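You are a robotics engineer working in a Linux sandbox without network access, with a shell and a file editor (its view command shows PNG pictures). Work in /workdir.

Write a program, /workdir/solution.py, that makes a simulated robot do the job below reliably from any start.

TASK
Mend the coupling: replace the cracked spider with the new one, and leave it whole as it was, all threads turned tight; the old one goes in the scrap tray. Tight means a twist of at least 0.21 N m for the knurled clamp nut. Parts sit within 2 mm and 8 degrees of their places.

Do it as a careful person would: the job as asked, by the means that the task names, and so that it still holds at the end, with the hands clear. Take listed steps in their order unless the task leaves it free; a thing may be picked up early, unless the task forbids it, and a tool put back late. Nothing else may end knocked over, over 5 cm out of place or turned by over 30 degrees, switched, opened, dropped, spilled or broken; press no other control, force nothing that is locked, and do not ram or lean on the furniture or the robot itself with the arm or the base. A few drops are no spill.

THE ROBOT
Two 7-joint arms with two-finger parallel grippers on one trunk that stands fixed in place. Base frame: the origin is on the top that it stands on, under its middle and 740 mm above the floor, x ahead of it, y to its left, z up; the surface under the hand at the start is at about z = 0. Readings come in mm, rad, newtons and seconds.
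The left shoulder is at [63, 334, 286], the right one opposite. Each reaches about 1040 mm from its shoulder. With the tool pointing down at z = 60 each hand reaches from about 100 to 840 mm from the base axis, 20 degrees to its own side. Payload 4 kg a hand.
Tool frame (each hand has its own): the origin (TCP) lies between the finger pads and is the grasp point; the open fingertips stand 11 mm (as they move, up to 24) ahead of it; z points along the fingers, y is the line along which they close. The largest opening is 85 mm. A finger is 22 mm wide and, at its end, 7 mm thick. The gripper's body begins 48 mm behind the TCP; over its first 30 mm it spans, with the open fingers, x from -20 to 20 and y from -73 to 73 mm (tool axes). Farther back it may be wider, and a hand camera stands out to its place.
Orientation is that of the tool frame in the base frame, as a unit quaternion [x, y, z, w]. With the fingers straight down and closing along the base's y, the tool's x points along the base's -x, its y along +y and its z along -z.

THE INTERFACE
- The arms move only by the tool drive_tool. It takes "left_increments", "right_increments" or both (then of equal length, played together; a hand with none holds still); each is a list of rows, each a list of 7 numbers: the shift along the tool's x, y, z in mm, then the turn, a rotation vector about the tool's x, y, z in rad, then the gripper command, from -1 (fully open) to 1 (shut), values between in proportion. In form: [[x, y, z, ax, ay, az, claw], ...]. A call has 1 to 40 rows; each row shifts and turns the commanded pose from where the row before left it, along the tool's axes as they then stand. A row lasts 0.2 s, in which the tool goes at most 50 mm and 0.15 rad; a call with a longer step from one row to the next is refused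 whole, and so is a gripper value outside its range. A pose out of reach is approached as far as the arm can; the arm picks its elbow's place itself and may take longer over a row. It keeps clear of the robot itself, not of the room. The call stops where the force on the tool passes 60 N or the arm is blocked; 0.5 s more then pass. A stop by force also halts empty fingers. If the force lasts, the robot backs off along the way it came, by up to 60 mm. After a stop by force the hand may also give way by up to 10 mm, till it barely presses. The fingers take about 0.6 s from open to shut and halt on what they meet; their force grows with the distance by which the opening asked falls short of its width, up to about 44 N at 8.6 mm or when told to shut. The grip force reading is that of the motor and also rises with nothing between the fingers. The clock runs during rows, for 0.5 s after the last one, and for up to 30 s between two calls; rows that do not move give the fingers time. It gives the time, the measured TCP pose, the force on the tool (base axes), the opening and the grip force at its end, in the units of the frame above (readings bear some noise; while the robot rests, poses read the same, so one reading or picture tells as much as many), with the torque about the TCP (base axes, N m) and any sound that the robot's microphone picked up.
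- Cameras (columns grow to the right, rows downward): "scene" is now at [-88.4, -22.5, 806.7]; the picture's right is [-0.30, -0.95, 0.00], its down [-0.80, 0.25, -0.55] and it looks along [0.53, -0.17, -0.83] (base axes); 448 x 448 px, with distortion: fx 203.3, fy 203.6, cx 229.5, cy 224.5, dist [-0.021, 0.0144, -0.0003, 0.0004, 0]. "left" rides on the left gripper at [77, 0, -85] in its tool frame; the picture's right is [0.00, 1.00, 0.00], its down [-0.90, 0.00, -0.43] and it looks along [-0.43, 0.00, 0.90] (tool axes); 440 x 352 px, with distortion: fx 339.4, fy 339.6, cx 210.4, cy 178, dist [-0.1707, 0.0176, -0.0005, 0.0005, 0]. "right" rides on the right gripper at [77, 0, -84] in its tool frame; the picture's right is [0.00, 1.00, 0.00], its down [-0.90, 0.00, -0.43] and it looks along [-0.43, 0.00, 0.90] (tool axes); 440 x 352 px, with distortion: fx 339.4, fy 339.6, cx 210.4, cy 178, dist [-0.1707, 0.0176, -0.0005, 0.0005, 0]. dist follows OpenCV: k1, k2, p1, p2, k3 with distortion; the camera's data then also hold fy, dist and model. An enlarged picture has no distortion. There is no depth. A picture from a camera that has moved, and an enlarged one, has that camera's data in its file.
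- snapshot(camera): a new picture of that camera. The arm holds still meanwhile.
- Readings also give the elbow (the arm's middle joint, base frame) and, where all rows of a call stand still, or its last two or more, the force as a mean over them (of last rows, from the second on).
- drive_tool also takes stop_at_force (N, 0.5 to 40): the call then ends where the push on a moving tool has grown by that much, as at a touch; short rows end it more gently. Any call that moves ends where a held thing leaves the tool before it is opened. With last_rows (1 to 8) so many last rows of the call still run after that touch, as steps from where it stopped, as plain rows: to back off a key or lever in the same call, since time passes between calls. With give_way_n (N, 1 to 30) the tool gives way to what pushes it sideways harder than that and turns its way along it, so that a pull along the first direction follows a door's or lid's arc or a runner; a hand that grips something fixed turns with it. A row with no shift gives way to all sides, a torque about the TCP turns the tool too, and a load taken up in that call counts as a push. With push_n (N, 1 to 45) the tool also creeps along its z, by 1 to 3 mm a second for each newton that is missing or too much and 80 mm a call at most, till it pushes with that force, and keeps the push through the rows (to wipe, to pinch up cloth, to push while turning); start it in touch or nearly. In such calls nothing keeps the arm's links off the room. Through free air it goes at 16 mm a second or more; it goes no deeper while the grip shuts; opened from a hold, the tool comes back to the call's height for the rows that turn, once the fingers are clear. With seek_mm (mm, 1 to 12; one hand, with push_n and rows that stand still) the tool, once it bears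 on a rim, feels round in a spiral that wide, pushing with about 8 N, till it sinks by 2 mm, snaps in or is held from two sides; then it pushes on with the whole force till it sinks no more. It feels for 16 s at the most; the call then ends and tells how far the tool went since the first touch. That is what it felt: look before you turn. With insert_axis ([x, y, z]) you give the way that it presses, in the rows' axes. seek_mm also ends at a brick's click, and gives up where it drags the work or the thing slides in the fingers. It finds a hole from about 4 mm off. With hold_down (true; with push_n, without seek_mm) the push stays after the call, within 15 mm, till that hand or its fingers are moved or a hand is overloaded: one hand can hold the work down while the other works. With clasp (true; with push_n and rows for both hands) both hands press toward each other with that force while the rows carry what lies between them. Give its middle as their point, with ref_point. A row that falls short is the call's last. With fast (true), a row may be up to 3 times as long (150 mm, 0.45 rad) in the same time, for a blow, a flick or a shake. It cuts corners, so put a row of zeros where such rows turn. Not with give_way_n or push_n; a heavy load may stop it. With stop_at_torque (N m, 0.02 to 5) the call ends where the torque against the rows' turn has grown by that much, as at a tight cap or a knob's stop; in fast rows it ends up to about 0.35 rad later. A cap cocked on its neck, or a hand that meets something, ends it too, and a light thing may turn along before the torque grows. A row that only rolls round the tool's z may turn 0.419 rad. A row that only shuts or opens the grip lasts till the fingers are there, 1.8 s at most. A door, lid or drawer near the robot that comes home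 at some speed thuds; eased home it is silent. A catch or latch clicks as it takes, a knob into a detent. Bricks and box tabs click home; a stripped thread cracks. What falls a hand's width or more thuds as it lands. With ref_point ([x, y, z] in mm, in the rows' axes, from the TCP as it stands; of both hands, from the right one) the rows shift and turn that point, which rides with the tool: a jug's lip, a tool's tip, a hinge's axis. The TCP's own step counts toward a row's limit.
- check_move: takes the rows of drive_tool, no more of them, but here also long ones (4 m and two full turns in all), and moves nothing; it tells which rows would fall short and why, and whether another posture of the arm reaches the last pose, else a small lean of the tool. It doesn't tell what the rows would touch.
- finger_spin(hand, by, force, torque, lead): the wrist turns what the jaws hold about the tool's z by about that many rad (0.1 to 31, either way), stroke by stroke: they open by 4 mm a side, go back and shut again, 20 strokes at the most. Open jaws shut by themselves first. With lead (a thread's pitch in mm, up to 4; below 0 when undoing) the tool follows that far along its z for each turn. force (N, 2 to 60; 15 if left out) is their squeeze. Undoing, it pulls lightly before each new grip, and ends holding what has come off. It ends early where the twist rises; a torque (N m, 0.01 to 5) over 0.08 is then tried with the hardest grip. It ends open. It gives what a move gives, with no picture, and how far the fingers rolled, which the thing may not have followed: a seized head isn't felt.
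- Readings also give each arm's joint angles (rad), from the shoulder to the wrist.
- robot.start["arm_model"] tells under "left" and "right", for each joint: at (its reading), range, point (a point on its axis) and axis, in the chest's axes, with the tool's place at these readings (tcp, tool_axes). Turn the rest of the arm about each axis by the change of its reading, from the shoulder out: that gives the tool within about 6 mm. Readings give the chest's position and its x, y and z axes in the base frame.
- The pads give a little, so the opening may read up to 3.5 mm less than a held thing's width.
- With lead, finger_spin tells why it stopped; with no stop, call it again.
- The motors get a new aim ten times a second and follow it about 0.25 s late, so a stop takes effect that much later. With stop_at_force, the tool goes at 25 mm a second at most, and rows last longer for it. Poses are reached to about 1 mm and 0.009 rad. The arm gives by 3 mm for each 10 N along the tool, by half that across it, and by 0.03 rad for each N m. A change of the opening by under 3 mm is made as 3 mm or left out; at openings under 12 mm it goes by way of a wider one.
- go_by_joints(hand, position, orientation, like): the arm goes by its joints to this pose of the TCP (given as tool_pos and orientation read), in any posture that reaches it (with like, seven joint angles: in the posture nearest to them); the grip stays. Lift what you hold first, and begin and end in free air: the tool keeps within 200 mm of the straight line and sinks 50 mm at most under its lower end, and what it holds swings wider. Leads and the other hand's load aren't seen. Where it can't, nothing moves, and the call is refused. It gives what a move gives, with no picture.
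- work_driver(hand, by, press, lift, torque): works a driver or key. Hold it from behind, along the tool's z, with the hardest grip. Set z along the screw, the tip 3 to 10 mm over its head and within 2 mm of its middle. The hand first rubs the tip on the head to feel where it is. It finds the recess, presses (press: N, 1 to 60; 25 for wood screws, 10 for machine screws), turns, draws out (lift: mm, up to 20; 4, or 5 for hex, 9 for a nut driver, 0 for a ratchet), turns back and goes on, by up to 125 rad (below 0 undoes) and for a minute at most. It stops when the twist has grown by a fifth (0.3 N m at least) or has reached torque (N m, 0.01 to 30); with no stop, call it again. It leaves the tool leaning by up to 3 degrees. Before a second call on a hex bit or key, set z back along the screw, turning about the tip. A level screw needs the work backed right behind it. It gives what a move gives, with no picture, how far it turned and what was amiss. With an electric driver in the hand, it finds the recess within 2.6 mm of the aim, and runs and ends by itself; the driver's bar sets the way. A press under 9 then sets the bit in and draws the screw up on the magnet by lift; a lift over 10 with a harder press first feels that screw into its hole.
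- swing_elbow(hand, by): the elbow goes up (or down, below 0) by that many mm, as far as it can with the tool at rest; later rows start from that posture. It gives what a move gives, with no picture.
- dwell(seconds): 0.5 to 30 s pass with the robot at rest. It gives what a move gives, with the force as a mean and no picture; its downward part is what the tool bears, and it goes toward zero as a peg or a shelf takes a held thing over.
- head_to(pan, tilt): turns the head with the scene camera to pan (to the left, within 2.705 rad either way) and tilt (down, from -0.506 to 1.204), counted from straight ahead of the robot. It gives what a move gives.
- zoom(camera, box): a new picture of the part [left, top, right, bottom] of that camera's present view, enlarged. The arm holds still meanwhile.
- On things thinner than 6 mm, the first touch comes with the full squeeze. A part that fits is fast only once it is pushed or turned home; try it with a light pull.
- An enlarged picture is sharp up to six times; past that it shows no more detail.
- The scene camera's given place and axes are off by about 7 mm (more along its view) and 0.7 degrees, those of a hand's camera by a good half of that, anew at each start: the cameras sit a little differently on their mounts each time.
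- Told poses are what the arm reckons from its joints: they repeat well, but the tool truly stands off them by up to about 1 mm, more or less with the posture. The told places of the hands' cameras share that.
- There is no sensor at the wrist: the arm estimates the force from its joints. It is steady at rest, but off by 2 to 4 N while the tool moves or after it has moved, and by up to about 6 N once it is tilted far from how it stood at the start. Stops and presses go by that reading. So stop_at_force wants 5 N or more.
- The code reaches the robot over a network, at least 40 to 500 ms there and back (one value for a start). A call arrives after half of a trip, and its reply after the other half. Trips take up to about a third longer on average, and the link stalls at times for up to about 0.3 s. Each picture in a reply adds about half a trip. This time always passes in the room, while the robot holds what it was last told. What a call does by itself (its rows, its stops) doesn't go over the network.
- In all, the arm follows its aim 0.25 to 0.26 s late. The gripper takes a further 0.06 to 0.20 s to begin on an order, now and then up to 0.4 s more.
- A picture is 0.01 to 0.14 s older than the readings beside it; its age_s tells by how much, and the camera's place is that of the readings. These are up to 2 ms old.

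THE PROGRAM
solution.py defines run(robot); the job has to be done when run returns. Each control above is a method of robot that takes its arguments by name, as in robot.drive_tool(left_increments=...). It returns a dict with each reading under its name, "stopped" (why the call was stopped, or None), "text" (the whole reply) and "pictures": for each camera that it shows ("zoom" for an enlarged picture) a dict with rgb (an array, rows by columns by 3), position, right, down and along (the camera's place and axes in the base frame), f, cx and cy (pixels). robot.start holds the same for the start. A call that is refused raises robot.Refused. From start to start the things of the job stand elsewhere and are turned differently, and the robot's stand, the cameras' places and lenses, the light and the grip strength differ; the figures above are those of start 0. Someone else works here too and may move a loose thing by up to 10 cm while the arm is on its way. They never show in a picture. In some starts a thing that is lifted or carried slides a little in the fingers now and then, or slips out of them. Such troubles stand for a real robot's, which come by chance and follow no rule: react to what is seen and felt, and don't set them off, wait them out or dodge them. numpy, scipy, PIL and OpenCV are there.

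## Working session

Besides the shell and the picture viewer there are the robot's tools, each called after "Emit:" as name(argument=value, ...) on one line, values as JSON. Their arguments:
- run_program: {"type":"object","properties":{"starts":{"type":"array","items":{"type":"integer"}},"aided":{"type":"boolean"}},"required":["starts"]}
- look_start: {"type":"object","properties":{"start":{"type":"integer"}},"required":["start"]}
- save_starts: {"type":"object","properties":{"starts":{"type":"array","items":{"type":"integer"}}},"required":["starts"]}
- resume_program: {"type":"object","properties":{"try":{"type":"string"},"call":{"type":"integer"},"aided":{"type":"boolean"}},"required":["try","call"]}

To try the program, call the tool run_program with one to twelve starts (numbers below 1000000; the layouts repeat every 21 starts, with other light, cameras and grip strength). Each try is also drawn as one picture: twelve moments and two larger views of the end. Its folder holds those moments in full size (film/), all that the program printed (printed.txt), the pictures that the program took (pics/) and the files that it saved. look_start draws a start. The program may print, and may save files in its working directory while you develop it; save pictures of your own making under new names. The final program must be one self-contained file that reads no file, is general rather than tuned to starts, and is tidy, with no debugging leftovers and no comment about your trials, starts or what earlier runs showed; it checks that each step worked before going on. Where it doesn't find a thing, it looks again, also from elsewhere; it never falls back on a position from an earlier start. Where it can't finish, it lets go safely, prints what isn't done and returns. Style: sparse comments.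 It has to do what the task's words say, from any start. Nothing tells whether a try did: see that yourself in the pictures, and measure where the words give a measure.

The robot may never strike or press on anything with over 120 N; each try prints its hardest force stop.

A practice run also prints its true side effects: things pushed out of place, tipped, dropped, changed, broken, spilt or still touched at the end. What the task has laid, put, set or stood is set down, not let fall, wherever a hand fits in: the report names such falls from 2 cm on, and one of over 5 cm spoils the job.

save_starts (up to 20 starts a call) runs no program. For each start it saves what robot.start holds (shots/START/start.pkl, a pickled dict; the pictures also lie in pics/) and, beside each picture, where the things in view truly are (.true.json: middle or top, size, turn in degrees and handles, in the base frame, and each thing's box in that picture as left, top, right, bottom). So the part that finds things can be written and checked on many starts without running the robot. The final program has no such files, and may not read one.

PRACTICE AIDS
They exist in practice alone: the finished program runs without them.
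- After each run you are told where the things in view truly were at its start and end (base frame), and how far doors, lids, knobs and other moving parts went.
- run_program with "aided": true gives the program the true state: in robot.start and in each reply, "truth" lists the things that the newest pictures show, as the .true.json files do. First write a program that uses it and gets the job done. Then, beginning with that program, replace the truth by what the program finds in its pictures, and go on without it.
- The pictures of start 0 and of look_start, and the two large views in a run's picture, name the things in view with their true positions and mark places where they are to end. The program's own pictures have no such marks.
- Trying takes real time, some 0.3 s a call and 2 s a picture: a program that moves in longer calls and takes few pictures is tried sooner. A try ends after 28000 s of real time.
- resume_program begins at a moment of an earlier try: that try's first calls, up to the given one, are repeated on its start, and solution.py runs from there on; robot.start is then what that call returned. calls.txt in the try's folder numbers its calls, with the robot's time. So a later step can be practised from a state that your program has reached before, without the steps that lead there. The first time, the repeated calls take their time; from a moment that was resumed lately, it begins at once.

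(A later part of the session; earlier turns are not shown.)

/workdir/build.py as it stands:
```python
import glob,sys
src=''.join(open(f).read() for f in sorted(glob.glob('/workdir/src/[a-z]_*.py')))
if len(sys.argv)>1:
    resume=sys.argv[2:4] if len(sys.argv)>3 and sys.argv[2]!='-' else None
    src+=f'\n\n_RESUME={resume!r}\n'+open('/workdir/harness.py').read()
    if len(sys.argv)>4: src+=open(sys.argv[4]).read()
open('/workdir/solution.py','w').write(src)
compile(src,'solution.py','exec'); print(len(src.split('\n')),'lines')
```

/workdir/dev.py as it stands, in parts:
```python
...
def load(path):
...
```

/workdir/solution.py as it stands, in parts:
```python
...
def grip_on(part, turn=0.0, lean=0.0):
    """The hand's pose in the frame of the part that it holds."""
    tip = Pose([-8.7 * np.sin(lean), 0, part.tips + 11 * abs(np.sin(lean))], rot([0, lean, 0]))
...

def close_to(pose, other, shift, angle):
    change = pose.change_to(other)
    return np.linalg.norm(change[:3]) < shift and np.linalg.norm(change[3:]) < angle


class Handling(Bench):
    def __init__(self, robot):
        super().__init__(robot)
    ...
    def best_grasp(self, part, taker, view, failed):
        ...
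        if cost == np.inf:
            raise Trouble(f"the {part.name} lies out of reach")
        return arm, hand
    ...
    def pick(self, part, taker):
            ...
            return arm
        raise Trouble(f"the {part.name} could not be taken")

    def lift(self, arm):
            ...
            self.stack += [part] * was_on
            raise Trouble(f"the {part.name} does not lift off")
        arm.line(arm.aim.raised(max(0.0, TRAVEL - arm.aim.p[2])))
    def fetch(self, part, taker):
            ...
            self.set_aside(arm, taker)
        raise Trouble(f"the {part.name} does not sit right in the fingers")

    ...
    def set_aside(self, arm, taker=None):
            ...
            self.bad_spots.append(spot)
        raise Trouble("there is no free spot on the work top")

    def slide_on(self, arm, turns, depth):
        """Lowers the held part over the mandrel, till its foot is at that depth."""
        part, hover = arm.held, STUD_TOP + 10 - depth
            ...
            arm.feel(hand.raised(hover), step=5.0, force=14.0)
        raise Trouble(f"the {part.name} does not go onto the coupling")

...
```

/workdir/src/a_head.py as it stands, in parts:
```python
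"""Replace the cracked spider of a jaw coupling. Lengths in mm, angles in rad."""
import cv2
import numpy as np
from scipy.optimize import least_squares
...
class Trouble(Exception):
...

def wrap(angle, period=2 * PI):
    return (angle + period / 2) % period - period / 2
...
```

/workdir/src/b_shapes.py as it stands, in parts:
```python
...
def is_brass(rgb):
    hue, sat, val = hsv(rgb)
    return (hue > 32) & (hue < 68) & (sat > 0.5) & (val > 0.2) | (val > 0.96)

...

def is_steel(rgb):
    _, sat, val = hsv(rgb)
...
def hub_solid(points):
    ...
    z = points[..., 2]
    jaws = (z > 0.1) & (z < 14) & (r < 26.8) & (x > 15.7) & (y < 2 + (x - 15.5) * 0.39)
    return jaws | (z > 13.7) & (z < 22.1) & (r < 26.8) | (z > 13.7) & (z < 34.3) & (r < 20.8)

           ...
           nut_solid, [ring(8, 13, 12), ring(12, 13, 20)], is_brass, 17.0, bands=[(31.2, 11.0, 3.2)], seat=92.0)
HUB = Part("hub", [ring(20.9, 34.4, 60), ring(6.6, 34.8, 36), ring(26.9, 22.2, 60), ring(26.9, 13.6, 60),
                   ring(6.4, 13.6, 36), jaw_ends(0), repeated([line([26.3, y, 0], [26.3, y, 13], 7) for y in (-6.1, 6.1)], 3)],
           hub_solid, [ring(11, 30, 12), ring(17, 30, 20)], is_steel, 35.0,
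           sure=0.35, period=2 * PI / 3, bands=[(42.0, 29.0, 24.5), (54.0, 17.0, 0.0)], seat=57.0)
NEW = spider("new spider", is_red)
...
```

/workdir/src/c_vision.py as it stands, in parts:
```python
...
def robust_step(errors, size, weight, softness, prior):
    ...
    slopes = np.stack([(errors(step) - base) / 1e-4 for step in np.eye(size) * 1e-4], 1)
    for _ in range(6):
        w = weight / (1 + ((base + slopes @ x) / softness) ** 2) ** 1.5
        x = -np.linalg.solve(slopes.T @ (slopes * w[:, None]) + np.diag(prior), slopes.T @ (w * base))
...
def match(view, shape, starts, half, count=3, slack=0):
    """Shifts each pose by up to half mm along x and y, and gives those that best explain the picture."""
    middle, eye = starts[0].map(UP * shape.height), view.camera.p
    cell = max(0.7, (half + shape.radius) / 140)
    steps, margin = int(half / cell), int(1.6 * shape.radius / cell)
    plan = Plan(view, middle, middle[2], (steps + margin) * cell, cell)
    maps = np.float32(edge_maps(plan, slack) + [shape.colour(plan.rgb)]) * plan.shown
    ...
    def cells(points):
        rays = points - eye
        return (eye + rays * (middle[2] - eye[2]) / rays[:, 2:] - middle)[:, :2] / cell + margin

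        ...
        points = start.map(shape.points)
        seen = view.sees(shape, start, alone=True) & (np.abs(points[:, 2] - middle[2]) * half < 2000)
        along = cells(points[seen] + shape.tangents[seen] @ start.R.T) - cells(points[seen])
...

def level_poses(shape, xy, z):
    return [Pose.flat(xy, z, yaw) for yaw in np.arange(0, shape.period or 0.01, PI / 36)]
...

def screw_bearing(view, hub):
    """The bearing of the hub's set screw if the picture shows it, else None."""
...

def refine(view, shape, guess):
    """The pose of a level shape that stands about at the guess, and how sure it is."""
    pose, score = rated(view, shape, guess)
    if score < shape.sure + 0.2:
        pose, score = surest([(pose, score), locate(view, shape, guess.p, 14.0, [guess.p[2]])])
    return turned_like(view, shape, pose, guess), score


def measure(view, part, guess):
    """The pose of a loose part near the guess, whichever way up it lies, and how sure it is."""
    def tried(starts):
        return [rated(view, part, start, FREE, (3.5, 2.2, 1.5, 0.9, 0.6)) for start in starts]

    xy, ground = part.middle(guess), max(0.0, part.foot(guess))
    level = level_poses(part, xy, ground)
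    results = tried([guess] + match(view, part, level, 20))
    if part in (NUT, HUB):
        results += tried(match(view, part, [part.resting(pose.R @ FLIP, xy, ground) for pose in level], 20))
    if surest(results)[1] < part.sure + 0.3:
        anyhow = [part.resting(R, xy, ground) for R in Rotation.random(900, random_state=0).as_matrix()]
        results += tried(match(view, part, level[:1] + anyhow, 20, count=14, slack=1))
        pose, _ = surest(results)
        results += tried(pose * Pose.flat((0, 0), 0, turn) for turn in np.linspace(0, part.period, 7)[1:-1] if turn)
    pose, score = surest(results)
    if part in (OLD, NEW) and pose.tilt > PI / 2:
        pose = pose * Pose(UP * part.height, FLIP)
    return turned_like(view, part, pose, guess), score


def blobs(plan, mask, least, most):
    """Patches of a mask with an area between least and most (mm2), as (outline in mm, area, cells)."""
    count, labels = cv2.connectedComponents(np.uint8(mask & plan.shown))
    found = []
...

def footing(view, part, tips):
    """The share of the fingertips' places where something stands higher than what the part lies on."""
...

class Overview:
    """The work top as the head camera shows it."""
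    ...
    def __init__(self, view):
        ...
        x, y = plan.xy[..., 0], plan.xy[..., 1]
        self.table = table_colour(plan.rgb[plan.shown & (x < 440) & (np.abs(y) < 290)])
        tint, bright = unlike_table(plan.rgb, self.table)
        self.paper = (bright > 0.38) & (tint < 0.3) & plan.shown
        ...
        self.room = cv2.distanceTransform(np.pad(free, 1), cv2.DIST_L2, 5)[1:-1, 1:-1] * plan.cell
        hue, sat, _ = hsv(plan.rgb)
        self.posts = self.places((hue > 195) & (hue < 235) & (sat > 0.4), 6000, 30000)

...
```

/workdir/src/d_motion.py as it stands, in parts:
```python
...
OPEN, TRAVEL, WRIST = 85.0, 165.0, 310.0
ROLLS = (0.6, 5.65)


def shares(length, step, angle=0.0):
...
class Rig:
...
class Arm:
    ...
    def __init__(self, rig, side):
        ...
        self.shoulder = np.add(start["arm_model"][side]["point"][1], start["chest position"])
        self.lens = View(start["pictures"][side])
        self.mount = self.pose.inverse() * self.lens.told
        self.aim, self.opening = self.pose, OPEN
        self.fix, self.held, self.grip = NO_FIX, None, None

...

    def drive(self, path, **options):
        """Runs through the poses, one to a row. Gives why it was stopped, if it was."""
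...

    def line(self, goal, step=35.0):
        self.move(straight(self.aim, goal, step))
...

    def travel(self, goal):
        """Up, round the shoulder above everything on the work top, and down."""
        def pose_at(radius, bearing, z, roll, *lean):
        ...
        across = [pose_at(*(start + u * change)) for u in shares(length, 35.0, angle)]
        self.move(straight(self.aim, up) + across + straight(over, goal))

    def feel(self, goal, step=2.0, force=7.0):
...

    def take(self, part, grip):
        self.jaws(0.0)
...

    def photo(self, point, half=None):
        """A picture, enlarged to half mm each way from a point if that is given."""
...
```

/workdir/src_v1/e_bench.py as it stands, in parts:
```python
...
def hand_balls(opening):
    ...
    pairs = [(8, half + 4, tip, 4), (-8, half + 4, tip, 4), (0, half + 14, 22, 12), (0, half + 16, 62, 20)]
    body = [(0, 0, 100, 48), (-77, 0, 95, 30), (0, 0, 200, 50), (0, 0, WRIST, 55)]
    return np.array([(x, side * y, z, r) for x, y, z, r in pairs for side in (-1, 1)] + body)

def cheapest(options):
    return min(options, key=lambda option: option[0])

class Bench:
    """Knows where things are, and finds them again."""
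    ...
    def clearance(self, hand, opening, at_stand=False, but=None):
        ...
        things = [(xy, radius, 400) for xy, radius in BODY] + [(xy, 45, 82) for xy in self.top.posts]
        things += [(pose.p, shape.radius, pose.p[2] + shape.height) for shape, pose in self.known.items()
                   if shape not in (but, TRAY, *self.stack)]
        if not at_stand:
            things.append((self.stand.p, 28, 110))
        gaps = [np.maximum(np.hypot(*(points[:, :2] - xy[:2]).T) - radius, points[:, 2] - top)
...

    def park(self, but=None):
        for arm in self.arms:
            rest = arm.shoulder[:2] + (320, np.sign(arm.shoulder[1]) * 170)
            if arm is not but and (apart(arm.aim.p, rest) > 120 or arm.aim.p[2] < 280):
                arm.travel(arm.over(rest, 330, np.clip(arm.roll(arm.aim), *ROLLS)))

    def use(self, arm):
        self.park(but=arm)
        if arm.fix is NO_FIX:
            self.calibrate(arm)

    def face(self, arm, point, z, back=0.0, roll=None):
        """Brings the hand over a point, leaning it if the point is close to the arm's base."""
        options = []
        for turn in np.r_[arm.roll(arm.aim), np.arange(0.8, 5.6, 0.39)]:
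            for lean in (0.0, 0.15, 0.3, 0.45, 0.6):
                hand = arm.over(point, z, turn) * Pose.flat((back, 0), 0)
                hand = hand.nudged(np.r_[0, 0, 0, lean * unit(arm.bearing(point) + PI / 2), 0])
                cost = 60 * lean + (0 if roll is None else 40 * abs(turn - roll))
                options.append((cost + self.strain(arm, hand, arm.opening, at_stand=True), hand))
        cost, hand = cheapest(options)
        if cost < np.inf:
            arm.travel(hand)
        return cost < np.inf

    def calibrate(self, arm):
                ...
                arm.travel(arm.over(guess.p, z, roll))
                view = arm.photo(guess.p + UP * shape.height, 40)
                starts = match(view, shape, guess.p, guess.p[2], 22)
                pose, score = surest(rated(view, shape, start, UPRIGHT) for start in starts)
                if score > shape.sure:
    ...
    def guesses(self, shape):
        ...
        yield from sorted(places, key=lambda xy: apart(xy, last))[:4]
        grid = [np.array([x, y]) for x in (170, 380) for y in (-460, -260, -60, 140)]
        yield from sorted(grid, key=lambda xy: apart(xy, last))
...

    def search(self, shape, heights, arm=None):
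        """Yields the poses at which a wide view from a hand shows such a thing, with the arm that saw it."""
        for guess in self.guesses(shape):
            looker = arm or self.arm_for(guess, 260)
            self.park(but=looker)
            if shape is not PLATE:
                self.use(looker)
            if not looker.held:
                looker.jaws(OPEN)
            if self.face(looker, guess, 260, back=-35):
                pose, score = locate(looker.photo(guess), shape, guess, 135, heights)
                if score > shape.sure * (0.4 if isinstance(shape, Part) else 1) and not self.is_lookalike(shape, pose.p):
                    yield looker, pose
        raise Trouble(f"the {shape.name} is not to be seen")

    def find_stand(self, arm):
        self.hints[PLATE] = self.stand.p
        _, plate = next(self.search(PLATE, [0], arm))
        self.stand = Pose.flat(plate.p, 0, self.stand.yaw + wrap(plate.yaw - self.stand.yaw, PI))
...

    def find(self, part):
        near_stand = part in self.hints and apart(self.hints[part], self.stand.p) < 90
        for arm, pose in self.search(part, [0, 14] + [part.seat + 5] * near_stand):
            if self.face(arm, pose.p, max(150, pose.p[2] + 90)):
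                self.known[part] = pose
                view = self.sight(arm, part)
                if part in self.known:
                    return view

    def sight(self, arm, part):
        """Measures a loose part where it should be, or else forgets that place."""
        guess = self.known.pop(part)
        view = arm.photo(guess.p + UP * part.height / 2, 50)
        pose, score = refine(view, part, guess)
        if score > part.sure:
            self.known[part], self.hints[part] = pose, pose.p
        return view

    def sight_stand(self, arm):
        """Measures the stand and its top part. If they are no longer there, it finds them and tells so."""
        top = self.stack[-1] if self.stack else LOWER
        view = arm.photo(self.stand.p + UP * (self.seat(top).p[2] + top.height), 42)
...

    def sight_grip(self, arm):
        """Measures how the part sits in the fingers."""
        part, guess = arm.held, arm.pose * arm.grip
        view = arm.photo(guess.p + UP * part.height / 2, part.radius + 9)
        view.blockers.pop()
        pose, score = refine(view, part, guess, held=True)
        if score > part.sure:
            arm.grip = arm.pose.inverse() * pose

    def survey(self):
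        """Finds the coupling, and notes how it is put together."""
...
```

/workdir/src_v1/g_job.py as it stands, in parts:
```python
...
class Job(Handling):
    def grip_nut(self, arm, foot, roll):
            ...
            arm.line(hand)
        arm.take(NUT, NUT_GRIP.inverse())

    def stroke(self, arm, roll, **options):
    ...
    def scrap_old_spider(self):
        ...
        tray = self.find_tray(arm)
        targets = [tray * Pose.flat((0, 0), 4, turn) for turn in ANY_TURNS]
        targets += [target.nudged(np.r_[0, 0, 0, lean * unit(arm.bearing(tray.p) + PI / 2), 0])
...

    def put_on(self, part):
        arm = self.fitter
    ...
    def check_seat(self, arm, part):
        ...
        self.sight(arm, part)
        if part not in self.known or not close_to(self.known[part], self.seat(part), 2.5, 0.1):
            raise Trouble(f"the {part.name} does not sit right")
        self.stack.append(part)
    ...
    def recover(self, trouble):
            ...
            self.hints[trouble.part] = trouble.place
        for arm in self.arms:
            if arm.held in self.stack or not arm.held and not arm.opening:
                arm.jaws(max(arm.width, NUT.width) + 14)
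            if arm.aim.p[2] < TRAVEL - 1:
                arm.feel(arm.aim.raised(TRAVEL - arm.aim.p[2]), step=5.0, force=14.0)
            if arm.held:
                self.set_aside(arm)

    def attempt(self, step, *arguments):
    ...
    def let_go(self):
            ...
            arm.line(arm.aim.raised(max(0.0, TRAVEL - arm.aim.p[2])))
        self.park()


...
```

View /tmp/m.png

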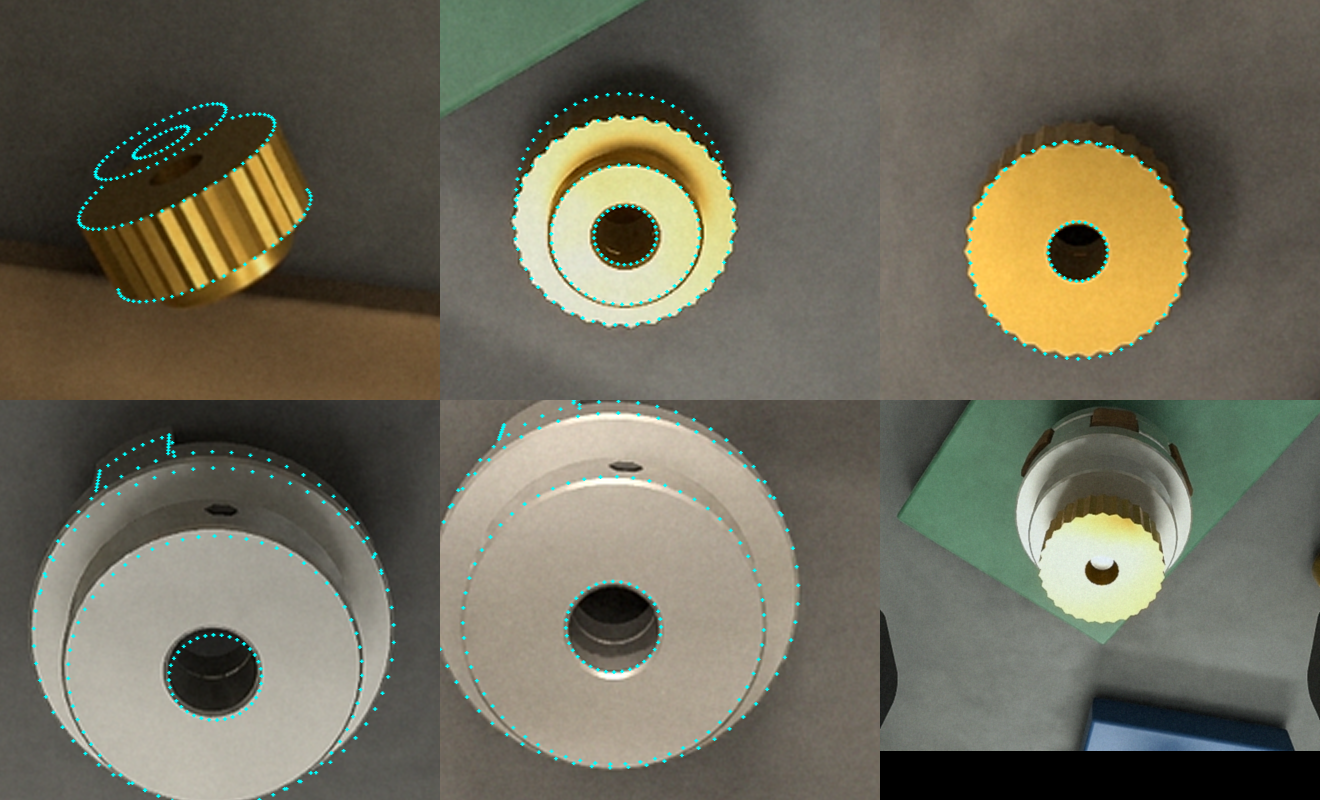

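```bash
cd /workdir && python3 - <<'E'
p='src/b_shapes.py'; s=open(p).read()
s=s.replace("(val > 0.96)","(val > 0.85)")
s=s.replace("""[ring(20.9, 34.4, 60), ring(6.6, 34.8, 36), ring(26.9, 22.2, 60), ring(26.9, 13.6, 60),
                   ring(6.4, 13.6, 36),""","""[ring(20.8, 34.5, 60), ring(6.4, 34.8, 36), ring(26.7, 22.2, 60), ring(26.7, 13.6, 60),
                   ring(6.3, 13.6, 36),""")
s=s.replace("""    return jaws | (z > 13.7) & (z < 22.1) & (r < 26.8) | (z > 13.7) & (z < 34.3) & (r < 20.8)""","""    return jaws | (z > 13.7) & ((z < 22.1) & (r < 26.6) | (z < 34.4) & (r < 20.7))""")
s=s.replace("jaws = (z > 0.1) & (z < 14) & (r < 26.8)","jaws = (z > 0.1) & (z < 14) & (r < 26.5)")
s=s.replace("(54.0, 17.0, 0.0)","(54.0, 17.9, 0.0)")
open(p,'w').write(s)
p='src/c_vision.py'; s=open(p).read()
a=s.index('def measure('); b=s.index('def blobs(')
s=s[:a]+'''def measure(view, part, guess):
    """The pose of a loose part near the guess, whichever way up it lies, and how sure it is."""
    def best_of(starts):
        starts = [fit([view], part, start, LEVEL, (2.5, 1.5))[0] for start in starts]
        return surest(rated(view, part, start, FREE, (3, 2, 1.4, 0.9, 0.6)) for start in starts)

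    xy, ground = part.middle(guess), max(0.0, part.foot(guess))
    over = Pose(UP * 2 * part.bands[-1][1], FLIP)
    level = level_poses(part, xy, ground)
    flipped = [part.resting(pose.R @ FLIP, xy, ground) for pose in level]
    best = best_of([guess] + match(view, part, level, 20) + match(view, part, flipped, 20))
    if best[1] < part.sure + 0.35:
        anyhow = [part.resting(R, xy, ground) for R in Rotation.random(900, random_state=0).as_matrix()]
        best = surest([best, best_of(match(view, part, level[:1] + anyhow, 20, count=14, slack=1))])
        turns = [Pose.flat((0, 0), 0, turn) for turn in np.unique(np.arange(6) * part.period / 6)]
        best = surest([best, best_of(pose * turn for pose in (best[0], best[0] * over) for turn in turns)])
    pose, score = best
    if part in (OLD, NEW) and pose.tilt > PI / 2:
        pose = pose * over
    return turned_like(view, part, pose, guess), score


'''+s[b:]
open(p,'w').write(s)
E
python3 /tmp/tm.py | awk '{ if ($NF=="BAD" || substr($(NF-1),2)+0<0.85) print }'
cat > /tmp/tw.py <<'E'
import sys; sys.path[:0]=['/workdir','/tmp']
from tst import *
import pickle
D=pickle.load(open('/workdir/drops.pkl','rb'))
def view(d): return View(d['pic'],Pose(*d['fix']),[(Pose(*d['hand']),finger_solid(d['width']))])
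def cands(v,part,mid):
    level=level_poses(part,mid,6)
    out=[]
    for starts in (level,[part.resting(p.R@FLIP,mid,6) for p in level]):
        out+=[rated(v,part,p,UPRIGHT) for p in match(v,part,starts,135)]
    return sorted(out,key=lambda r:-r[1])
for i,d in enumerate(D):
    t=d['truth']
    if d['half'] or not t: continue
    part=globals()[d['part']]; v=view(d); t0=time.time()
    c=cands(v,part,d['point'][:2]+np.random.default_rng(i).uniform(-60,60,2))
    print(i,d['part'],t['tilt'],' '.join(f"{'*' if apart(part.middle(p),t['centre'])<15 else ''}{s:.2f}" for p,s in c),f'{time.time()-t0:.1f}s')
E
python3 /tmp/tw.py
```

```text
16 HUB true t0 got t0 err[-0.3  0.7 -0.6] s0.77 0.5s 
17 HUB true t0 got t2 err[-1.1  2.4 -4.1] s0.82 0.5s BAD
23 HUB true t35 got t34 err[0.6 0.9 1.3] s0.83 4.5s 
33 HUB true t0 got t1 err[ 0.4 -1.  -1.7] s0.77 0.5s 
72 HUB true t0 got t1 err[-1.1  0.5 -1.3] s0.78 0.4s 
102 HUB true t0 got t1 err[-0.5 -0.3 -1.8] s0.83 0.5s 
111 HUB true t180 got t180 err[ 0.7 -0.4  0.4] s0.83 0.5s 
0 NUT 180 *0.87 *0.83 0.2s
6 NUT 180 *0.81 *0.77 0.2s
9 HUB 171 *0.38 *0.31 *0.24 0.9s
12 NUT 180 *0.84 *0.83 0.2s
15 HUB 0 *0.73 *0.43 *0.24 *0.22 *0.18 1.0s
18 NUT 180 *0.80 *0.76 0.2s
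21 HUB 35 *0.45 *0.33 *0.33 *0.32 *0.30 0.26 0.8s
27 NUT 0 *0.85 *0.49 0.1s
30 NUT 90 *0.40 *0.40 *0.38 0.2s
32 HUB 0 *0.78 *0.41 *0.28 0.7s
37 NUT 29 *0.61 *0.35 0.2s
44 NEW 180 *0.88 *0.43 *0.26 *0.25 *0.24 *0.18 0.5s
47 NEW 180 *0.89 *0.89 *0.47 *0.34 0.24 0.23 0.4s
50 HUB 180 *0.43 *0.30 *0.24 *0.19 *0.16 0.8s
53 NUT 0 *0.58 *0.47 0.2s
56 HUB 180 *0.34 0.25 *0.25 0.20 0.16 1.0s
59 NEW 0 *0.88 *0.87 *0.42 *0.30 *0.25 0.19 0.5s
62 NEW 0 *0.90 *0.88 *0.39 *0.33 *0.20 0.16 0.4s
65 NEW 0 *0.90 *0.88 *0.45 *0.38 *0.25 *0.23 0.4s
68 NUT 180 *0.85 *0.82 0.42 0.2s
71 HUB 0 *0.80 *0.38 0.27 *0.25 0.25 1.0s
74 NUT 180 *0.92 *0.83 0.2s
98 NUT 0 *0.92 *0.32 0.2s
101 HUB 0 *0.72 *0.30 *0.25 *0.24 1.0s
104 NEW 0 *0.92 *0.92 *0.38 *0.23 *0.23 *0.22 0.4s
107 NUT 0 *0.95 *0.56 0.2s
110 HUB 180 *0.33 *0.30 *0.28 *0.20 0.9s
113 NUT 34 *0.51 *0.48 *0.34 0.2s
116 NEW 0 *0.92 *0.84 *0.43 *0.24 *0.22 *0.20 0.4s
119 HUB 180 *0.58 0.35 0.33 0.25 0.25 *0.25 0.9s
125 NUT 180 *0.79 *0.78 0.2s
```

```bash
cd /workdir && python3 - <<'E'
def sub(p,old,new,count=1):
    s=open(p).read(); assert old in s,(p,old[:60]); open(p,'w').write(s.replace(old,new,count))
def span(p,a,b,new):
    s=open(p).read(); i=s.index(a); j=s.index(b,i) if b else len(s); open(p,'w').write(s[:i]+new+s[j:])

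# ---- head
sub('src/a_head.py','''def wrap(''','''class Stuck(Trouble):
    def __init__(self, arm):
        super().__init__(f"the {arm.side} arm did not get where it should")
        self.arm = arm


def wrap(''')
s=open('src/a_head.py').read().rstrip()+'''


def close_to(pose, other, shift, angle):
    change = pose.change_to(other)
    return np.linalg.norm(change[:3]) < shift and np.linalg.norm(change[3:]) < angle
'''
open('src/a_head.py','w').write(s)
sub('src/b_shapes.py','''def is_steel(''','''def is_blue(rgb):
    hue, sat, _ = hsv(rgb)
    return (hue > 195) & (hue < 235) & (sat > 0.4)


def is_wood(rgb):
    hue, sat, _ = hsv(rgb)
    return (hue > 15) & (hue < 42) & (sat > 0.2) & (sat < 0.68)


def is_steel(''')

# ---- vision
V='src/c_vision.py'
sub(V,'''    middle, eye = starts[0].map(UP * shape.height), view.camera.p
''','''    level = starts[0].map(shape.points[view.sees(shape, starts[0], alone=True)])[:, 2].mean()
    middle, eye = np.r_[shape.middle(starts[0])[:2], level], view.camera.p
''')
sub(V,"plan = Plan(view, middle, middle[2], (steps","plan = Plan(view, middle, level, (steps")
sub(V,"rays * (middle[2] - eye[2])","rays * (level - eye[2])")
sub(V,"np.abs(points[:, 2] - middle[2]) * half","np.abs(points[:, 2] - level) * half")
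span(V,'def level_poses(','def screw_bearing(','''def level_matches(view, shape, xy, z, half, either_way=False):
    level = [Pose.flat(xy, z, yaw) for yaw in np.arange(0, shape.period or 0.01, PI / 36)]
    poses = match(view, shape, level, half)
    if either_way and shape in (NUT, HUB):
        poses += match(view, shape, [shape.resting(pose.R @ FLIP, xy, z) for pose in level], half)
    return poses


def sightings(view, shape, xy, heights):
    """The poses at which a wide view seems to show such a thing, the surest first."""
    if shape is TRAY:
        view.keep_only(shape.colour)
    results = [rated(view, shape, pose) for z in heights for pose in level_matches(view, shape, xy, z, 135, True)]
    poses = []
    for pose, score in sorted(results, key=lambda result: -result[1]):
        new = all(apart(pose.p, other.p) > shape.radius for other in poses)
        if new and score > shape.sure * (0.5 if isinstance(shape, Part) else 1):
            poses.append(pose)
    return poses[:3]


''')
span(V,'def refine(','def blobs(','''def refine(view, shape, guess):
    """The pose of a level shape on the stand, and how sure it is. The nut may be anywhere on its thread."""
    pose, score = rated(view, shape, guess)
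    if score < shape.sure + 0.2:
        heights = guess.p[2] + np.arange(0, 9 if shape is NUT else 1, 2)
        starts = [start for z in heights for start in level_matches(view, shape, guess.p, z, 14)]
        pose, score = surest([(pose, score)] + [rated(view, shape, start) for start in starts])
    return turned_like(view, shape, pose, guess), score


def measure(view, part, guess):
    """The pose of a loose part near the guess, whichever way up it lies, and how sure it is."""
    def best_of(starts):
        starts = [fit([view], part, start, LEVEL, (2.5, 1.5))[0] for start in starts]
        return surest(rated(view, part, start, FREE, (3, 2, 1.4, 0.9, 0.6)) for start in starts)

    xy, ground = part.middle(guess), max(0.0, part.foot(guess))
    over = Pose(UP * 2 * part.bands[-1][1], FLIP)
    best = best_of([guess] + level_matches(view, part, xy, ground, 20, True))
    if best[1] < part.sure + 0.35:
        anyhow = [part.resting(R, xy, ground) for R in Rotation.random(900, random_state=0).as_matrix()]
        best = surest([best, best_of(match(view, part, anyhow, 20, count=14, slack=1))])
        turns = [Pose.flat((0, 0), 0, turn) for turn in np.unique(np.arange(6) * part.period / 6)]
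        best = surest([best, best_of(pose * turn for pose in (best[0], best[0] * over) for turn in turns)])
    pose, score = best
    if part in (OLD, NEW) and pose.tilt > PI / 2:
        pose = pose * over
    sunk, ray = max(0.0, -part.foot(pose)), view.camera.p - part.middle(pose)
    return turned_like(view, part, Pose(pose.p + ray * sunk / ray[2], pose.R), guess), score * (sunk < 10)


''')
span(V,'def footing(','class Overview','''def footing(view, part, pose, tips):
    """The share of the fingertips' places beside a part where the colour tells of something that stands higher."""
    pixels, middle, rgb = view.project(tips), part.middle(pose), view.colours(tips)
    tint, bright = unlike_table(rgb, table_colour(view.rgb))
    own = np.linalg.norm(pixels - view.project(middle), axis=1) < 1.15 * part.radius * view.scale(middle)
    heights = np.select([own | (tint < 0.2) & (bright < 0.35), is_green(rgb) | is_blue(rgb), is_wood(rgb)], [0, 18, 13], 30)
    return float(np.mean((heights > tips[:, 2]) & view.holds(pixels)))


''')
sub(V,'''        hue, sat, _ = hsv(plan.rgb)
        self.posts = self.places((hue > 195) & (hue < 235) & (sat > 0.4), 6000, 30000)''','''        self.posts = self.places(is_blue(plan.rgb), 6000, 30000)''')
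sub(V,'''        self.table = table_colour(plan.rgb[plan.shown & (x < 440) & (np.abs(y) < 290)])
        tint, bright = unlike_table(plan.rgb, self.table)''','''        tint, bright = unlike_table(plan.rgb, table_colour(plan.rgb[plan.shown & (x < 440) & (np.abs(y) < 290)]))''')

# ---- motion
M='src/d_motion.py'
sub(M,'ROLLS = (0.6, 5.65)\n','ROLLS = (0.6, 5.65)\nREST_JOINTS = [-0.49, 0.14, 0.0, 1.63, 0.0, 1.37, 0.0]\n')
sub(M,'''        self.lens = View(''','''        self.rest = self.shoulder[:2] + (320, np.sign(self.shoulder[1]) * 170)
        self.lens = View(''')
sub(M,'self.fix, self.held, self.grip = NO_FIX, None, None','self.fix, self.held, self.grip, self.span = NO_FIX, None, None, 0.0')
span(M,'    def drive(self','    def line(self','''    def rows(self, path):
        steps = [before.inverse() * pose for before, pose in zip([self.aim] + path, path)]
        rows = [np.r_[FLIP @ step.p, FLIP @ rotvec(step.R), 1 - 2 * self.opening / OPEN] for step in steps]
        return {f"{self.side}_increments": np.round(rows, 6).tolist()}

    def can_go(self, path):
        return "short" not in self.rig.call("check_move", **self.rows(path[::-3][::-1]))["text"]

    def drive(self, path, **options):
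        """Runs through the poses, one to a row. Gives why it was stopped, if it was."""
        stopped = None
        while path and not stopped:
            reply = self.rig.call("drive_tool", **self.rows(path[:40]), **options)
            stopped, self.aim, path = reply["stopped"], path[:40][-1], path[40:]
        if stopped or not close_to(self.aim, self.pose, 5, 0.06):
            self.aim = self.pose
        if self.held and self.width < self.span - 12:
            part, self.held = self.held, None
            raise Dropped(part, self.pose.p)
        return stopped

    def move(self, path):
        """A move through free air."""
        if self.drive(path) or path and not close_to(path[-1], self.pose, 5, 0.06):
            raise Stuck(self)
        self.aim = self.aim.nudged(0.5 * self.aim.change_to(self.pose))

    def untwist(self):
        """Goes to its resting place in the usual posture, if the way is free."""
        self.drive(straight(self.aim, self.aim.raised(max(0.0, 240 - self.aim.p[2]))))
        goal = self.over(self.rest, 330, PI)
        with suppress(Trouble):
            self.rig.call("go_by_joints", hand=self.side, position=goal.p.tolist(), like=REST_JOINTS,
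                          orientation=Rotation.from_matrix(goal.R @ FLIP).as_quat().tolist())
        self.aim = self.pose

''')
sub(M,'    def travel(self, goal):\n','    def route(self, goal):\n')
sub(M,'''        self.move(straight(self.aim, up) + across + straight(over, goal))
''','''        return straight(self.aim, up) + across + straight(over, goal)

    def travel(self, goal):
        self.move(self.route(goal))
''')
span(M,'    def take(self','    def photo(','''    def take(self, part, grip, span):
        """Shuts the fingers, and tells whether they hold something that wide."""
        self.jaws(0.0)
        if abs(self.width - span) < 3.5:
            self.held, self.grip, self.span = part, grip, span
        return bool(self.held)

''')
sub('src/a_head.py','import cv2\n','from contextlib import suppress\n\nimport cv2\n')

# ---- bench
B='src/e_bench.py'
sub(B,"body = [(0, 0, 100, 48), (-77, 0, 95, 30), (0, 0, 200, 50), (0, 0, WRIST, 55)]","body = [(-77, 0, 95, 30), (0, 0, 100, 48), (0, 0, 150, 48), (0, 0, 200, 50), (0, 0, 255, 50), (0, 0, WRIST, 55)]")
span(B,'def cheapest(','class Bench','')
sub(B,'''        if not at_stand:
''','''        if (points[:, 2] - balls[:, 3])[6:].min() < 18:
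            return -1.0
        if not at_stand:
''')
sub(B,"things += [(pose.p, shape.radius, pose.p[2] + shape.height) for shape, pose in self.known.items()\n                   if shape not in (but, TRAY, *self.stack)]",
"things += [(shape.middle(pose), shape.radius, pose.map(shape.points)[:, 2].max())\n                   for shape, pose in self.known.items() if shape not in (but, TRAY, *self.stack)]")
span(B,'    def park(self','    def use(','''    def park(self, but=None):
        for arm in self.arms:
            if arm is not but and (apart(arm.aim.p, arm.rest) > 120 or arm.aim.p[2] < 280):
                arm.travel(arm.over(arm.rest, 330, np.clip(arm.roll(arm.aim), *ROLLS)))

    def choose(self, options, hover):
        """The cheapest of the options (cost, arm, pose of the hand, ...) that the arm can come down to from hover mm up."""
        refused = []
        for cost, arm, hand, *more in sorted(options, key=lambda option: option[0]):
            if cost == np.inf or len(refused) == 16:
                break
            if not any(arm is other and close_to(hand, pose, 60, 0.3) for other, pose in refused):
                self.park(but=arm)
                if arm.can_go(arm.route(hand.raised(hover)) + [hand.raised(hover)] * 2 + [hand]):
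                    return arm, hand, *more
                refused.append((arm, hand))
        return None

''')
sub(B,'''                options.append((cost + self.strain(arm, hand, arm.opening, at_stand=True), hand))
        cost, hand = cheapest(options)
        if cost < np.inf:
            arm.travel(hand)
        return cost < np.inf
''','''                options.append((cost + self.strain(arm, hand, arm.opening, at_stand=True), arm, hand))
        choice = self.choose(options, 0.0)
        if choice:
            arm.travel(choice[1])
        return bool(choice)
''')
sub(B,'''                view = arm.photo(guess.p + UP * shape.height, 40)
                starts = match(view, shape, guess.p, guess.p[2], 22)
''','''                view = arm.photo(guess.p + UP * shape.height, 40)
                starts = level_matches(view, shape, guess.p, guess.p[2], 22)
''')
sub(B,"grid = [np.array([x, y]) for x in (170, 380) for y in (-460, -260, -60, 140)]","grid = [np.array([x, last[1] + y]) for x in (170, 400) for y in (-400, -200, 0, 200, 400)]")
span(B,'    def search(self','    def find_stand(','''    def search(self, shape, heights, arm=None):
        """Yields the poses at which a wide view from a hand shows such a thing, with the arm that saw it."""
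        tried = []
        for guess in self.guesses(shape):
            looker = arm or self.arm_for(guess, 260)
            self.park(but=looker)
            if shape is not PLATE:
                self.use(looker)
            if not looker.held:
                looker.jaws(OPEN)
            if self.face(looker, guess, 260, back=0 if looker.held else -30):
                for pose in sightings(looker.photo(guess), shape, guess, heights):
                    if not self.is_lookalike(shape, pose.p) and not any(close_to(pose, old, 8, 9) for old in tried):
                        tried.append(pose)
                        yield looker, pose
        raise Trouble(f"the {shape.name} is not to be seen")

''')
span(B,'    def find(self, part)','    def sight_stand(','''    def find(self, part):
        near_stand = part in self.hints and apart(self.hints[part], self.stand.p) < 90
        for looker, pose in self.search(part, [0, 14] + [part.seat + 5] * near_stand):
            middle = part.middle(pose)
            for arm, roll in [(looker, 2.0), (looker, 4.3)] + [(arm, PI) for arm in self.arms if arm is not looker]:
                if arm.fix is not NO_FIX and self.face(arm, middle, max(150, middle[2] + 80), roll=roll):
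                    self.known[part] = pose
                    view = self.sight(arm, part)
                    if part in self.known:
                        return view

    def sight(self, arm, part):
        """Measures a loose part where it should be, or else forgets that place."""
        guess = self.known.pop(part)
        view = arm.photo(part.middle(guess), 50)
        pose, score = measure(view, part, guess)
        if score > part.sure + 0.15:
            self.known[part], self.hints[part] = pose, pose.p
        return view

''')
span(B,'    def sight_grip(','    def survey(','''    def sight_grip(self, arm):
        """Measures how the part sits in the fingers."""
        part, guess = arm.held, arm.pose * arm.grip
        view = arm.photo(part.middle(guess), part.radius + 9)
        view.blockers.pop()
        pose, score = measure(view, part, guess)
        if score > part.sure:
            arm.grip = arm.pose.inverse() * pose

''')
sub(B,'''        self.park()
        picture = ''','''        for arm in self.arms:
            arm.untwist()
        self.park()
        picture = ''')
E
cat > src/f_handling.py <<'E'


# ---------------------------------------------------------------- taking and setting down

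ARM_TURNS = np.arange(6) * PI / 3
ANY_TURNS = np.arange(24) * PI / 12
# The hand leans about the line along which the fingers close; below 0 the camera is underneath.
LEANS = (-0.61, -0.48, -0.35, -0.2, 0.0, 0.2, 0.35, 0.5, 0.62)
LEAN_RANGE = (-0.61, 0.96)
SPARE = 18.0


def leaning(angle):
    return Pose(np.zeros(3), rot([0, angle, 0]))


def band_for(part, lean):
    return part.bands[0 if abs(lean) < PI / 2 else -1]


def grip_on(part, turn=0.0, lean=0.0):
    """The hand's pose in the frame of the part that it holds."""
    width, middle, least = band_for(part, lean)
    tip = Pose.flat((0, 0), middle, turn) * leaning(lean) * Pose.flat((0, 0), -8)
    if abs(lean) < PI / 2:
        tip = tip.raised(max(0.0, least + 11 * abs(np.sin(lean)) - tip.p[2]))
    return tip * Pose.flat((0, 0), finger_reach(width))


def fingertips(hand, opening):
    return hand.map(hand_balls(opening)[:4, :3])


def clear_of(ground, hand, width):
    """How far the hand has to rise for its fingertips to stay off the ground."""
    return max(0.0, ground + 5.5 - fingertips(hand, width)[:, 2].min())


def grasps(part, pose):
    """Yields the ways to grip a part as it lies: the turn and lean against the part, and the hand's pose."""
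    up = pose.R[2]
    level_turn = np.arctan2(up[1], up[0]) if 0.15 < pose.tilt < PI - 0.15 else 0.0
    for turn in ARM_TURNS + PI / 2 if part in (OLD, NEW) else ANY_TURNS + level_turn:
        across, along = up[:2] @ unit(turn + PI / 2), up[:2] @ unit(turn)
        upright = np.arctan2(along, up[2])
        leans = [wrap(upright + lean) for lean in LEANS if abs(upright + lean) > 0.12] + [0.0] * int(pose.tilt < 0.62)
        for lean in leans if abs(across) < 0.45 else []:
            yield turn, lean, pose * grip_on(part, turn, lean)


class Handling(Bench):
    def __init__(self, robot):
        super().__init__(robot)
        self.bad_spots = []

    def best_grasp(self, part, taker, view, failed):
        """The arm, the hand's pose and the width to grip. A square grip is best, or else one that can right the part."""
        pose, options = self.known[part], []
        mounted = self.on_mandrel(pose)
        for turn, lean, hand in grasps(part, pose):
            width = band_for(part, lean)[0]
            rise = clear_of(part.foot(pose), hand, width)
            hand = hand.raised(rise)
            cost = 25 * (lean != 0) + 150 * abs(lean - np.clip(lean, *LEAN_RANGE)) + 2 * rise
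            cost += 90 * abs(hand.R[2, 1]) + 70 * sum(close_to(hand, other, 20, 0.4) for other in failed)
            if part is HUB and lean == 0:
                cost += 7 * abs(wrap(SCREW_AT - turn - PI))
                cost += 80 * (not self.fitter.reaches(self.seat(HUB) * grip_on(HUB, turn), 0.3))
            if mounted:
                cost += 200 * (lean != 0)
            elif view:
                lanes = [(x, side * (width / 2 + y), -finger_reach(width + SPARE))
                         for x in (-10, 0, 10) for side in (-1, 1) for y in (3, 8, 13, 17)]
                cost += 300 * footing(view, part, pose, hand.map(np.array(lanes)))
            for arm in self.arms:
                strain = self.strain(arm, hand, width + SPARE, at_stand=mounted, but=part)
                options.append((cost + strain + 45 * (arm is not taker), arm, hand, width))
        choice = self.choose(options, 55)
        if not choice:
            raise Trouble(f"the {part.name} lies out of reach")
        return choice

    def look_for_screw(self, arm):
        for roll in (1.0, 2.4, 3.8, 5.2):
            if HUB in self.known and self.face(arm, self.known[HUB].p, 140, roll=roll):
                view = self.sight(arm, HUB)
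                if HUB in self.known and screw_bearing(view, self.known[HUB]) is not None:
                    return

    def close_in(self, arm, part, hand, width):
        """Goes down round a part and grips it, or else comes up again."""
        pose = self.known[part]
        arm.line(hand.raised(pose.map(part.points)[:, 2].max() + 12 - fingertips(hand, width)[:, 2].min()))
        arm.feel(hand, step=4.0)
        if arm.pose.p[2] < hand.p[2] + 3.5 and arm.take(part, arm.pose.inverse() * pose, width):
            return True
        arm.jaws(max(arm.width + 8, width + SPARE) if not arm.opening else arm.opening)
        arm.line(hand.raised(55))
        return False

    def pick(self, part, taker):
        """Lifts a part, with that hand if it can. The fingers go down only once a last look finds it as expected."""
        failed, view, steady, screw_sought = [], None, False, part is not HUB or part in self.stack
        for _ in range(20):
            if part in self.stack and not steady:
                self.known[part] = self.seat(part)
            elif part not in self.known:
                view, steady = self.find(part), False
            arm, hand, width = self.best_grasp(part, taker, view, failed)
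            hovering = close_to(arm.aim, hand.raised(55), 10, 0.3) and arm.opening == width + SPARE
            if hovering and steady:
                if self.close_in(arm, part, hand, width):
                    self.lift(arm)
                    return arm
                failed.append(hand)
                steady = False
                continue
            if not hovering:
                self.use(arm)
                arm.jaws(width + SPARE)
                arm.travel(hand.raised(55))
            if part in self.stack:
                steady = self.sight_stand(arm)
                continue
            before = self.known[part]
            view = self.sight(arm, part)
            pose = self.known.get(part)
            steady = pose is not None and close_to(pose, before, 3.5, 0.2)
            if steady and not screw_sought and pose.tilt < 0.1 and screw_bearing(view, pose) is None:
                self.look_for_screw(arm)
                steady, screw_sought = False, True
        raise Trouble(f"the {part.name} could not be taken")

    def lift(self, arm):
        part, pose = arm.held, arm.pose * arm.grip
        self.known.pop(part, None)
        self.hints[part] = pose.p
        was_on = part in self.stack
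        if was_on:
            self.stack.remove(part)
        if not self.on_mandrel(pose):
            arm.line(arm.aim.raised(30), 15.0)
        elif arm.feel(arm.aim.raised(max(2.0, STUD_TOP + 5 - pose.p[2])), step=5.0, force=14.0):
            arm.feel(arm.aim.raised(pose.p[2] - (arm.pose * arm.grip).p[2]))
            arm.jaws(part.width + SPARE)
            self.stack += [part] * was_on
            raise Trouble(f"the {part.name} does not lift off")
        arm.line(arm.aim.raised(max(0.0, TRAVEL - arm.aim.p[2])))

    def fetch(self, part, taker):
        """Gets a part into that hand, upright and square to the fingers, by way of a free spot if need be."""
        for _ in range(7):
            arm = self.pick(part, taker)
            if arm is taker and arm.grip.tilt < 0.15:
                return
            self.set_aside(arm, taker)
        raise Trouble(f"the {part.name} does not sit right in the fingers")

    def free_spot(self, arms):
        xy = self.top.plan.xy
        things = [(at, radius + 35) for at, radius in BODY] + [(at, 68) for at in [self.stand.p] + self.top.posts]
        things += [(pose.p, 62 if shape is TRAY else shape.radius + 8) for shape, pose in self.known.items()]
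        things += [(at, 30) for at in self.bad_spots]
        room = np.min([self.top.room, xy[..., 0] - 60] + [np.linalg.norm(xy - at[:2], axis=2) - r for at, r in things], 0)
        merit = np.minimum(room, 62) - 0.05 * np.linalg.norm(xy - self.stand.p[:2], axis=2)
        for arm in arms:
            far = np.linalg.norm(xy - arm.shoulder[:2], axis=2)
            merit[(far < 280) | (far > 650)] -= 100
        return xy[np.unravel_index(merit.argmax(), merit.shape)]

    def ways_down(self, arm, spot, cost):
        """Yields poses of the hand that lay the held part at a spot, as nearly upright as the hand can lean."""
        part, grip = arm.held, arm.grip
        square = np.arctan2(-grip.R[0, 2], grip.R[2, 2])
        leans = np.r_[np.clip(square + np.array([0, -0.15, 0.15]), *LEAN_RANGE), np.clip(square, -0.3, [0.5, 0.8])]
        for lean in np.unique(leans):
            for turn in ANY_TURNS:
                tipped = rot(UP * turn) @ grip.R.T @ leaning(lean - square).R @ grip.R
                hand = part.resting(tipped, spot, spot[2]) * grip.inverse()
                hand = hand.raised(clear_of(spot[2] - 1.5, hand, arm.span))
                total = 200 * abs(lean - square) + self.strain(arm, hand, arm.span + 12) + cost(hand)
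                if abs(lean - square) > 0.7:
                    next_grip = Pose(hand.p + UP * 8, hand.R) * leaning(LEAN_RANGE[0] - lean)
                    total += min(150, self.strain(arm, next_grip, arm.span + SPARE))
                yield total, arm, hand

    def set_down(self, arm, spot, cost):
        """Lowers the held part onto a spot. Tells whether it met the ground there."""
        part = arm.held
        for measured in range(4):
            choice = self.choose(self.ways_down(arm, spot, cost), 40)
            if not choice:
                return False
            hand = choice[1]
            if measured and close_to(arm.aim, hand.raised(40), 15, 0.35):
                break
            arm.travel(hand.raised(40))
            self.sight_grip(arm)
        arm.line(hand.raised(28))
        touched = arm.feel(hand.raised(7), step=5.0) or arm.feel(hand.raised(-8))
        if not touched or arm.pose.p[2] > hand.p[2] + 6:
            arm.line(hand.raised(40))
            return False
        self.known[part] = hand * arm.grip
        self.hints[part] = self.known[part].p
        arm.jaws(arm.span + 12)
        arm.line(arm.aim.raised(60))
        return True

    def set_aside(self, arm, taker=None):
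        def crowding(hand):
            return 2 * max(0, 20 - self.top.room_at(fingertips(hand, arm.span + 12)).min())

        for _ in range(5):
            spot = self.free_spot({arm, taker or arm})
            if self.set_down(arm, np.r_[spot, 0], crowding):
                return
            self.bad_spots.append(spot)
        raise Trouble("there is no free spot on the work top")

    def slide_on(self, arm, turns, depth):
        """Lowers the held part over the mandrel, till its foot is at that depth."""
        part, hover = arm.held, STUD_TOP + 10 - depth

        def hand_for(turn):
            if part is HUB and NEW in self.known:
                turn += wrap(self.known[NEW].yaw - self.seat(NEW).yaw, PI / 3)
            return Pose.flat(self.stand.p, depth, self.seat(part).yaw + turn) * arm.grip.inverse()

        for _ in range(5):
            choice = self.choose([(self.strain(arm, hand_for(turn), part.width + SPARE, at_stand=True), arm,
                                   hand_for(turn), turn) for turn in turns], hover)
            if not choice:
                break
            turn = choice[2]
            arm.travel(hand_for(turn).raised(hover + 5) * Pose.flat((35, 0), 0))
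            self.sight_grip(arm)
            if arm.grip.tilt > 0.15:
                break
            if not self.sight_stand(arm):
                continue
            hand = hand_for(turn)
            arm.line(hand.raised(hover))
            arm.line(hand.raised(hover - 5))
            for twist in (0.0, 0.06, -0.06):
                goal = hand.turned(twist)
                if twist:
                    arm.drive(straight(arm.aim, goal.raised(arm.pose.p[2] - hand.p[2] + 2.5)))
                arm.feel(goal.raised(-6))
                short = arm.pose.p[2] - hand.p[2]
                if short < 2.0:
                    return
                if depth + short > 80:
                    break
            arm.feel(hand.raised(hover), step=5.0, force=14.0)
        raise Trouble(f"the {part.name} does not go onto the coupling")
E
python3 - <<'E'
def sub(p,old,new,count=1):
    s=open(p).read(); assert old in s,(p,old[:60]); open(p,'w').write(s.replace(old,new,count))
def span(p,a,b,new):
    s=open(p).read(); i=s.index(a); j=s.index(b,i) if b else len(s); open(p,'w').write(s[:i]+new+s[j:])
J='/workdir/src/g_job.py'
sub(J,"        arm.take(NUT, NUT_GRIP.inverse())\n","""        if not arm.take(NUT, NUT_GRIP.inverse(), NUT.width):
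            raise Trouble("the fingers missed the nut")
""")
span(J,'        targets = [tray','    def put_on','''        if not self.set_down(arm, tray.p + UP * 4, lambda hand: 40 * abs(np.cos(hand.yaw - tray.yaw))):
            raise Trouble("the cracked spider does not get into the tray")
        view = self.sight(arm, OLD)
        pose = self.known.get(OLD)
        if pose is None or pose.p[2] > 12 or is_yellow(view.colours(pose.map(ring(34, 0, 24)[:, :3]))).mean() < 0.4:
            raise Trouble("the cracked spider does not lie in the tray")

''')
sub(J,'''        if part not in self.known or not close_to(self.known[part], self.seat(part), 2.5, 0.1):
''','''        pose = self.known.get(part)
        if pose is None or pose.p[2] > part.seat + 3 or not close_to(pose, self.seat(part), 6, 0.11):
''')
sub(J,'''            if arm.held:
                self.set_aside(arm)
''','''            if isinstance(trouble, Stuck) and arm is trouble.arm:
                arm.untwist()
            if arm.held:
                self.set_aside(arm)
''')
sub(J,"for _ in range(6):\n            try:","for _ in range(8):\n            try:")
E
python3 build.py && grep -n 'cheapest\|locate(\|loosen\|\.tips\|\.face\b' solution.py | grep -v 'self.face'
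```

```text
1564 lines
915:        """The cheapest of the options (cost, arm, pose of the hand, ...) that the arm can come down to from hover mm up."""
```

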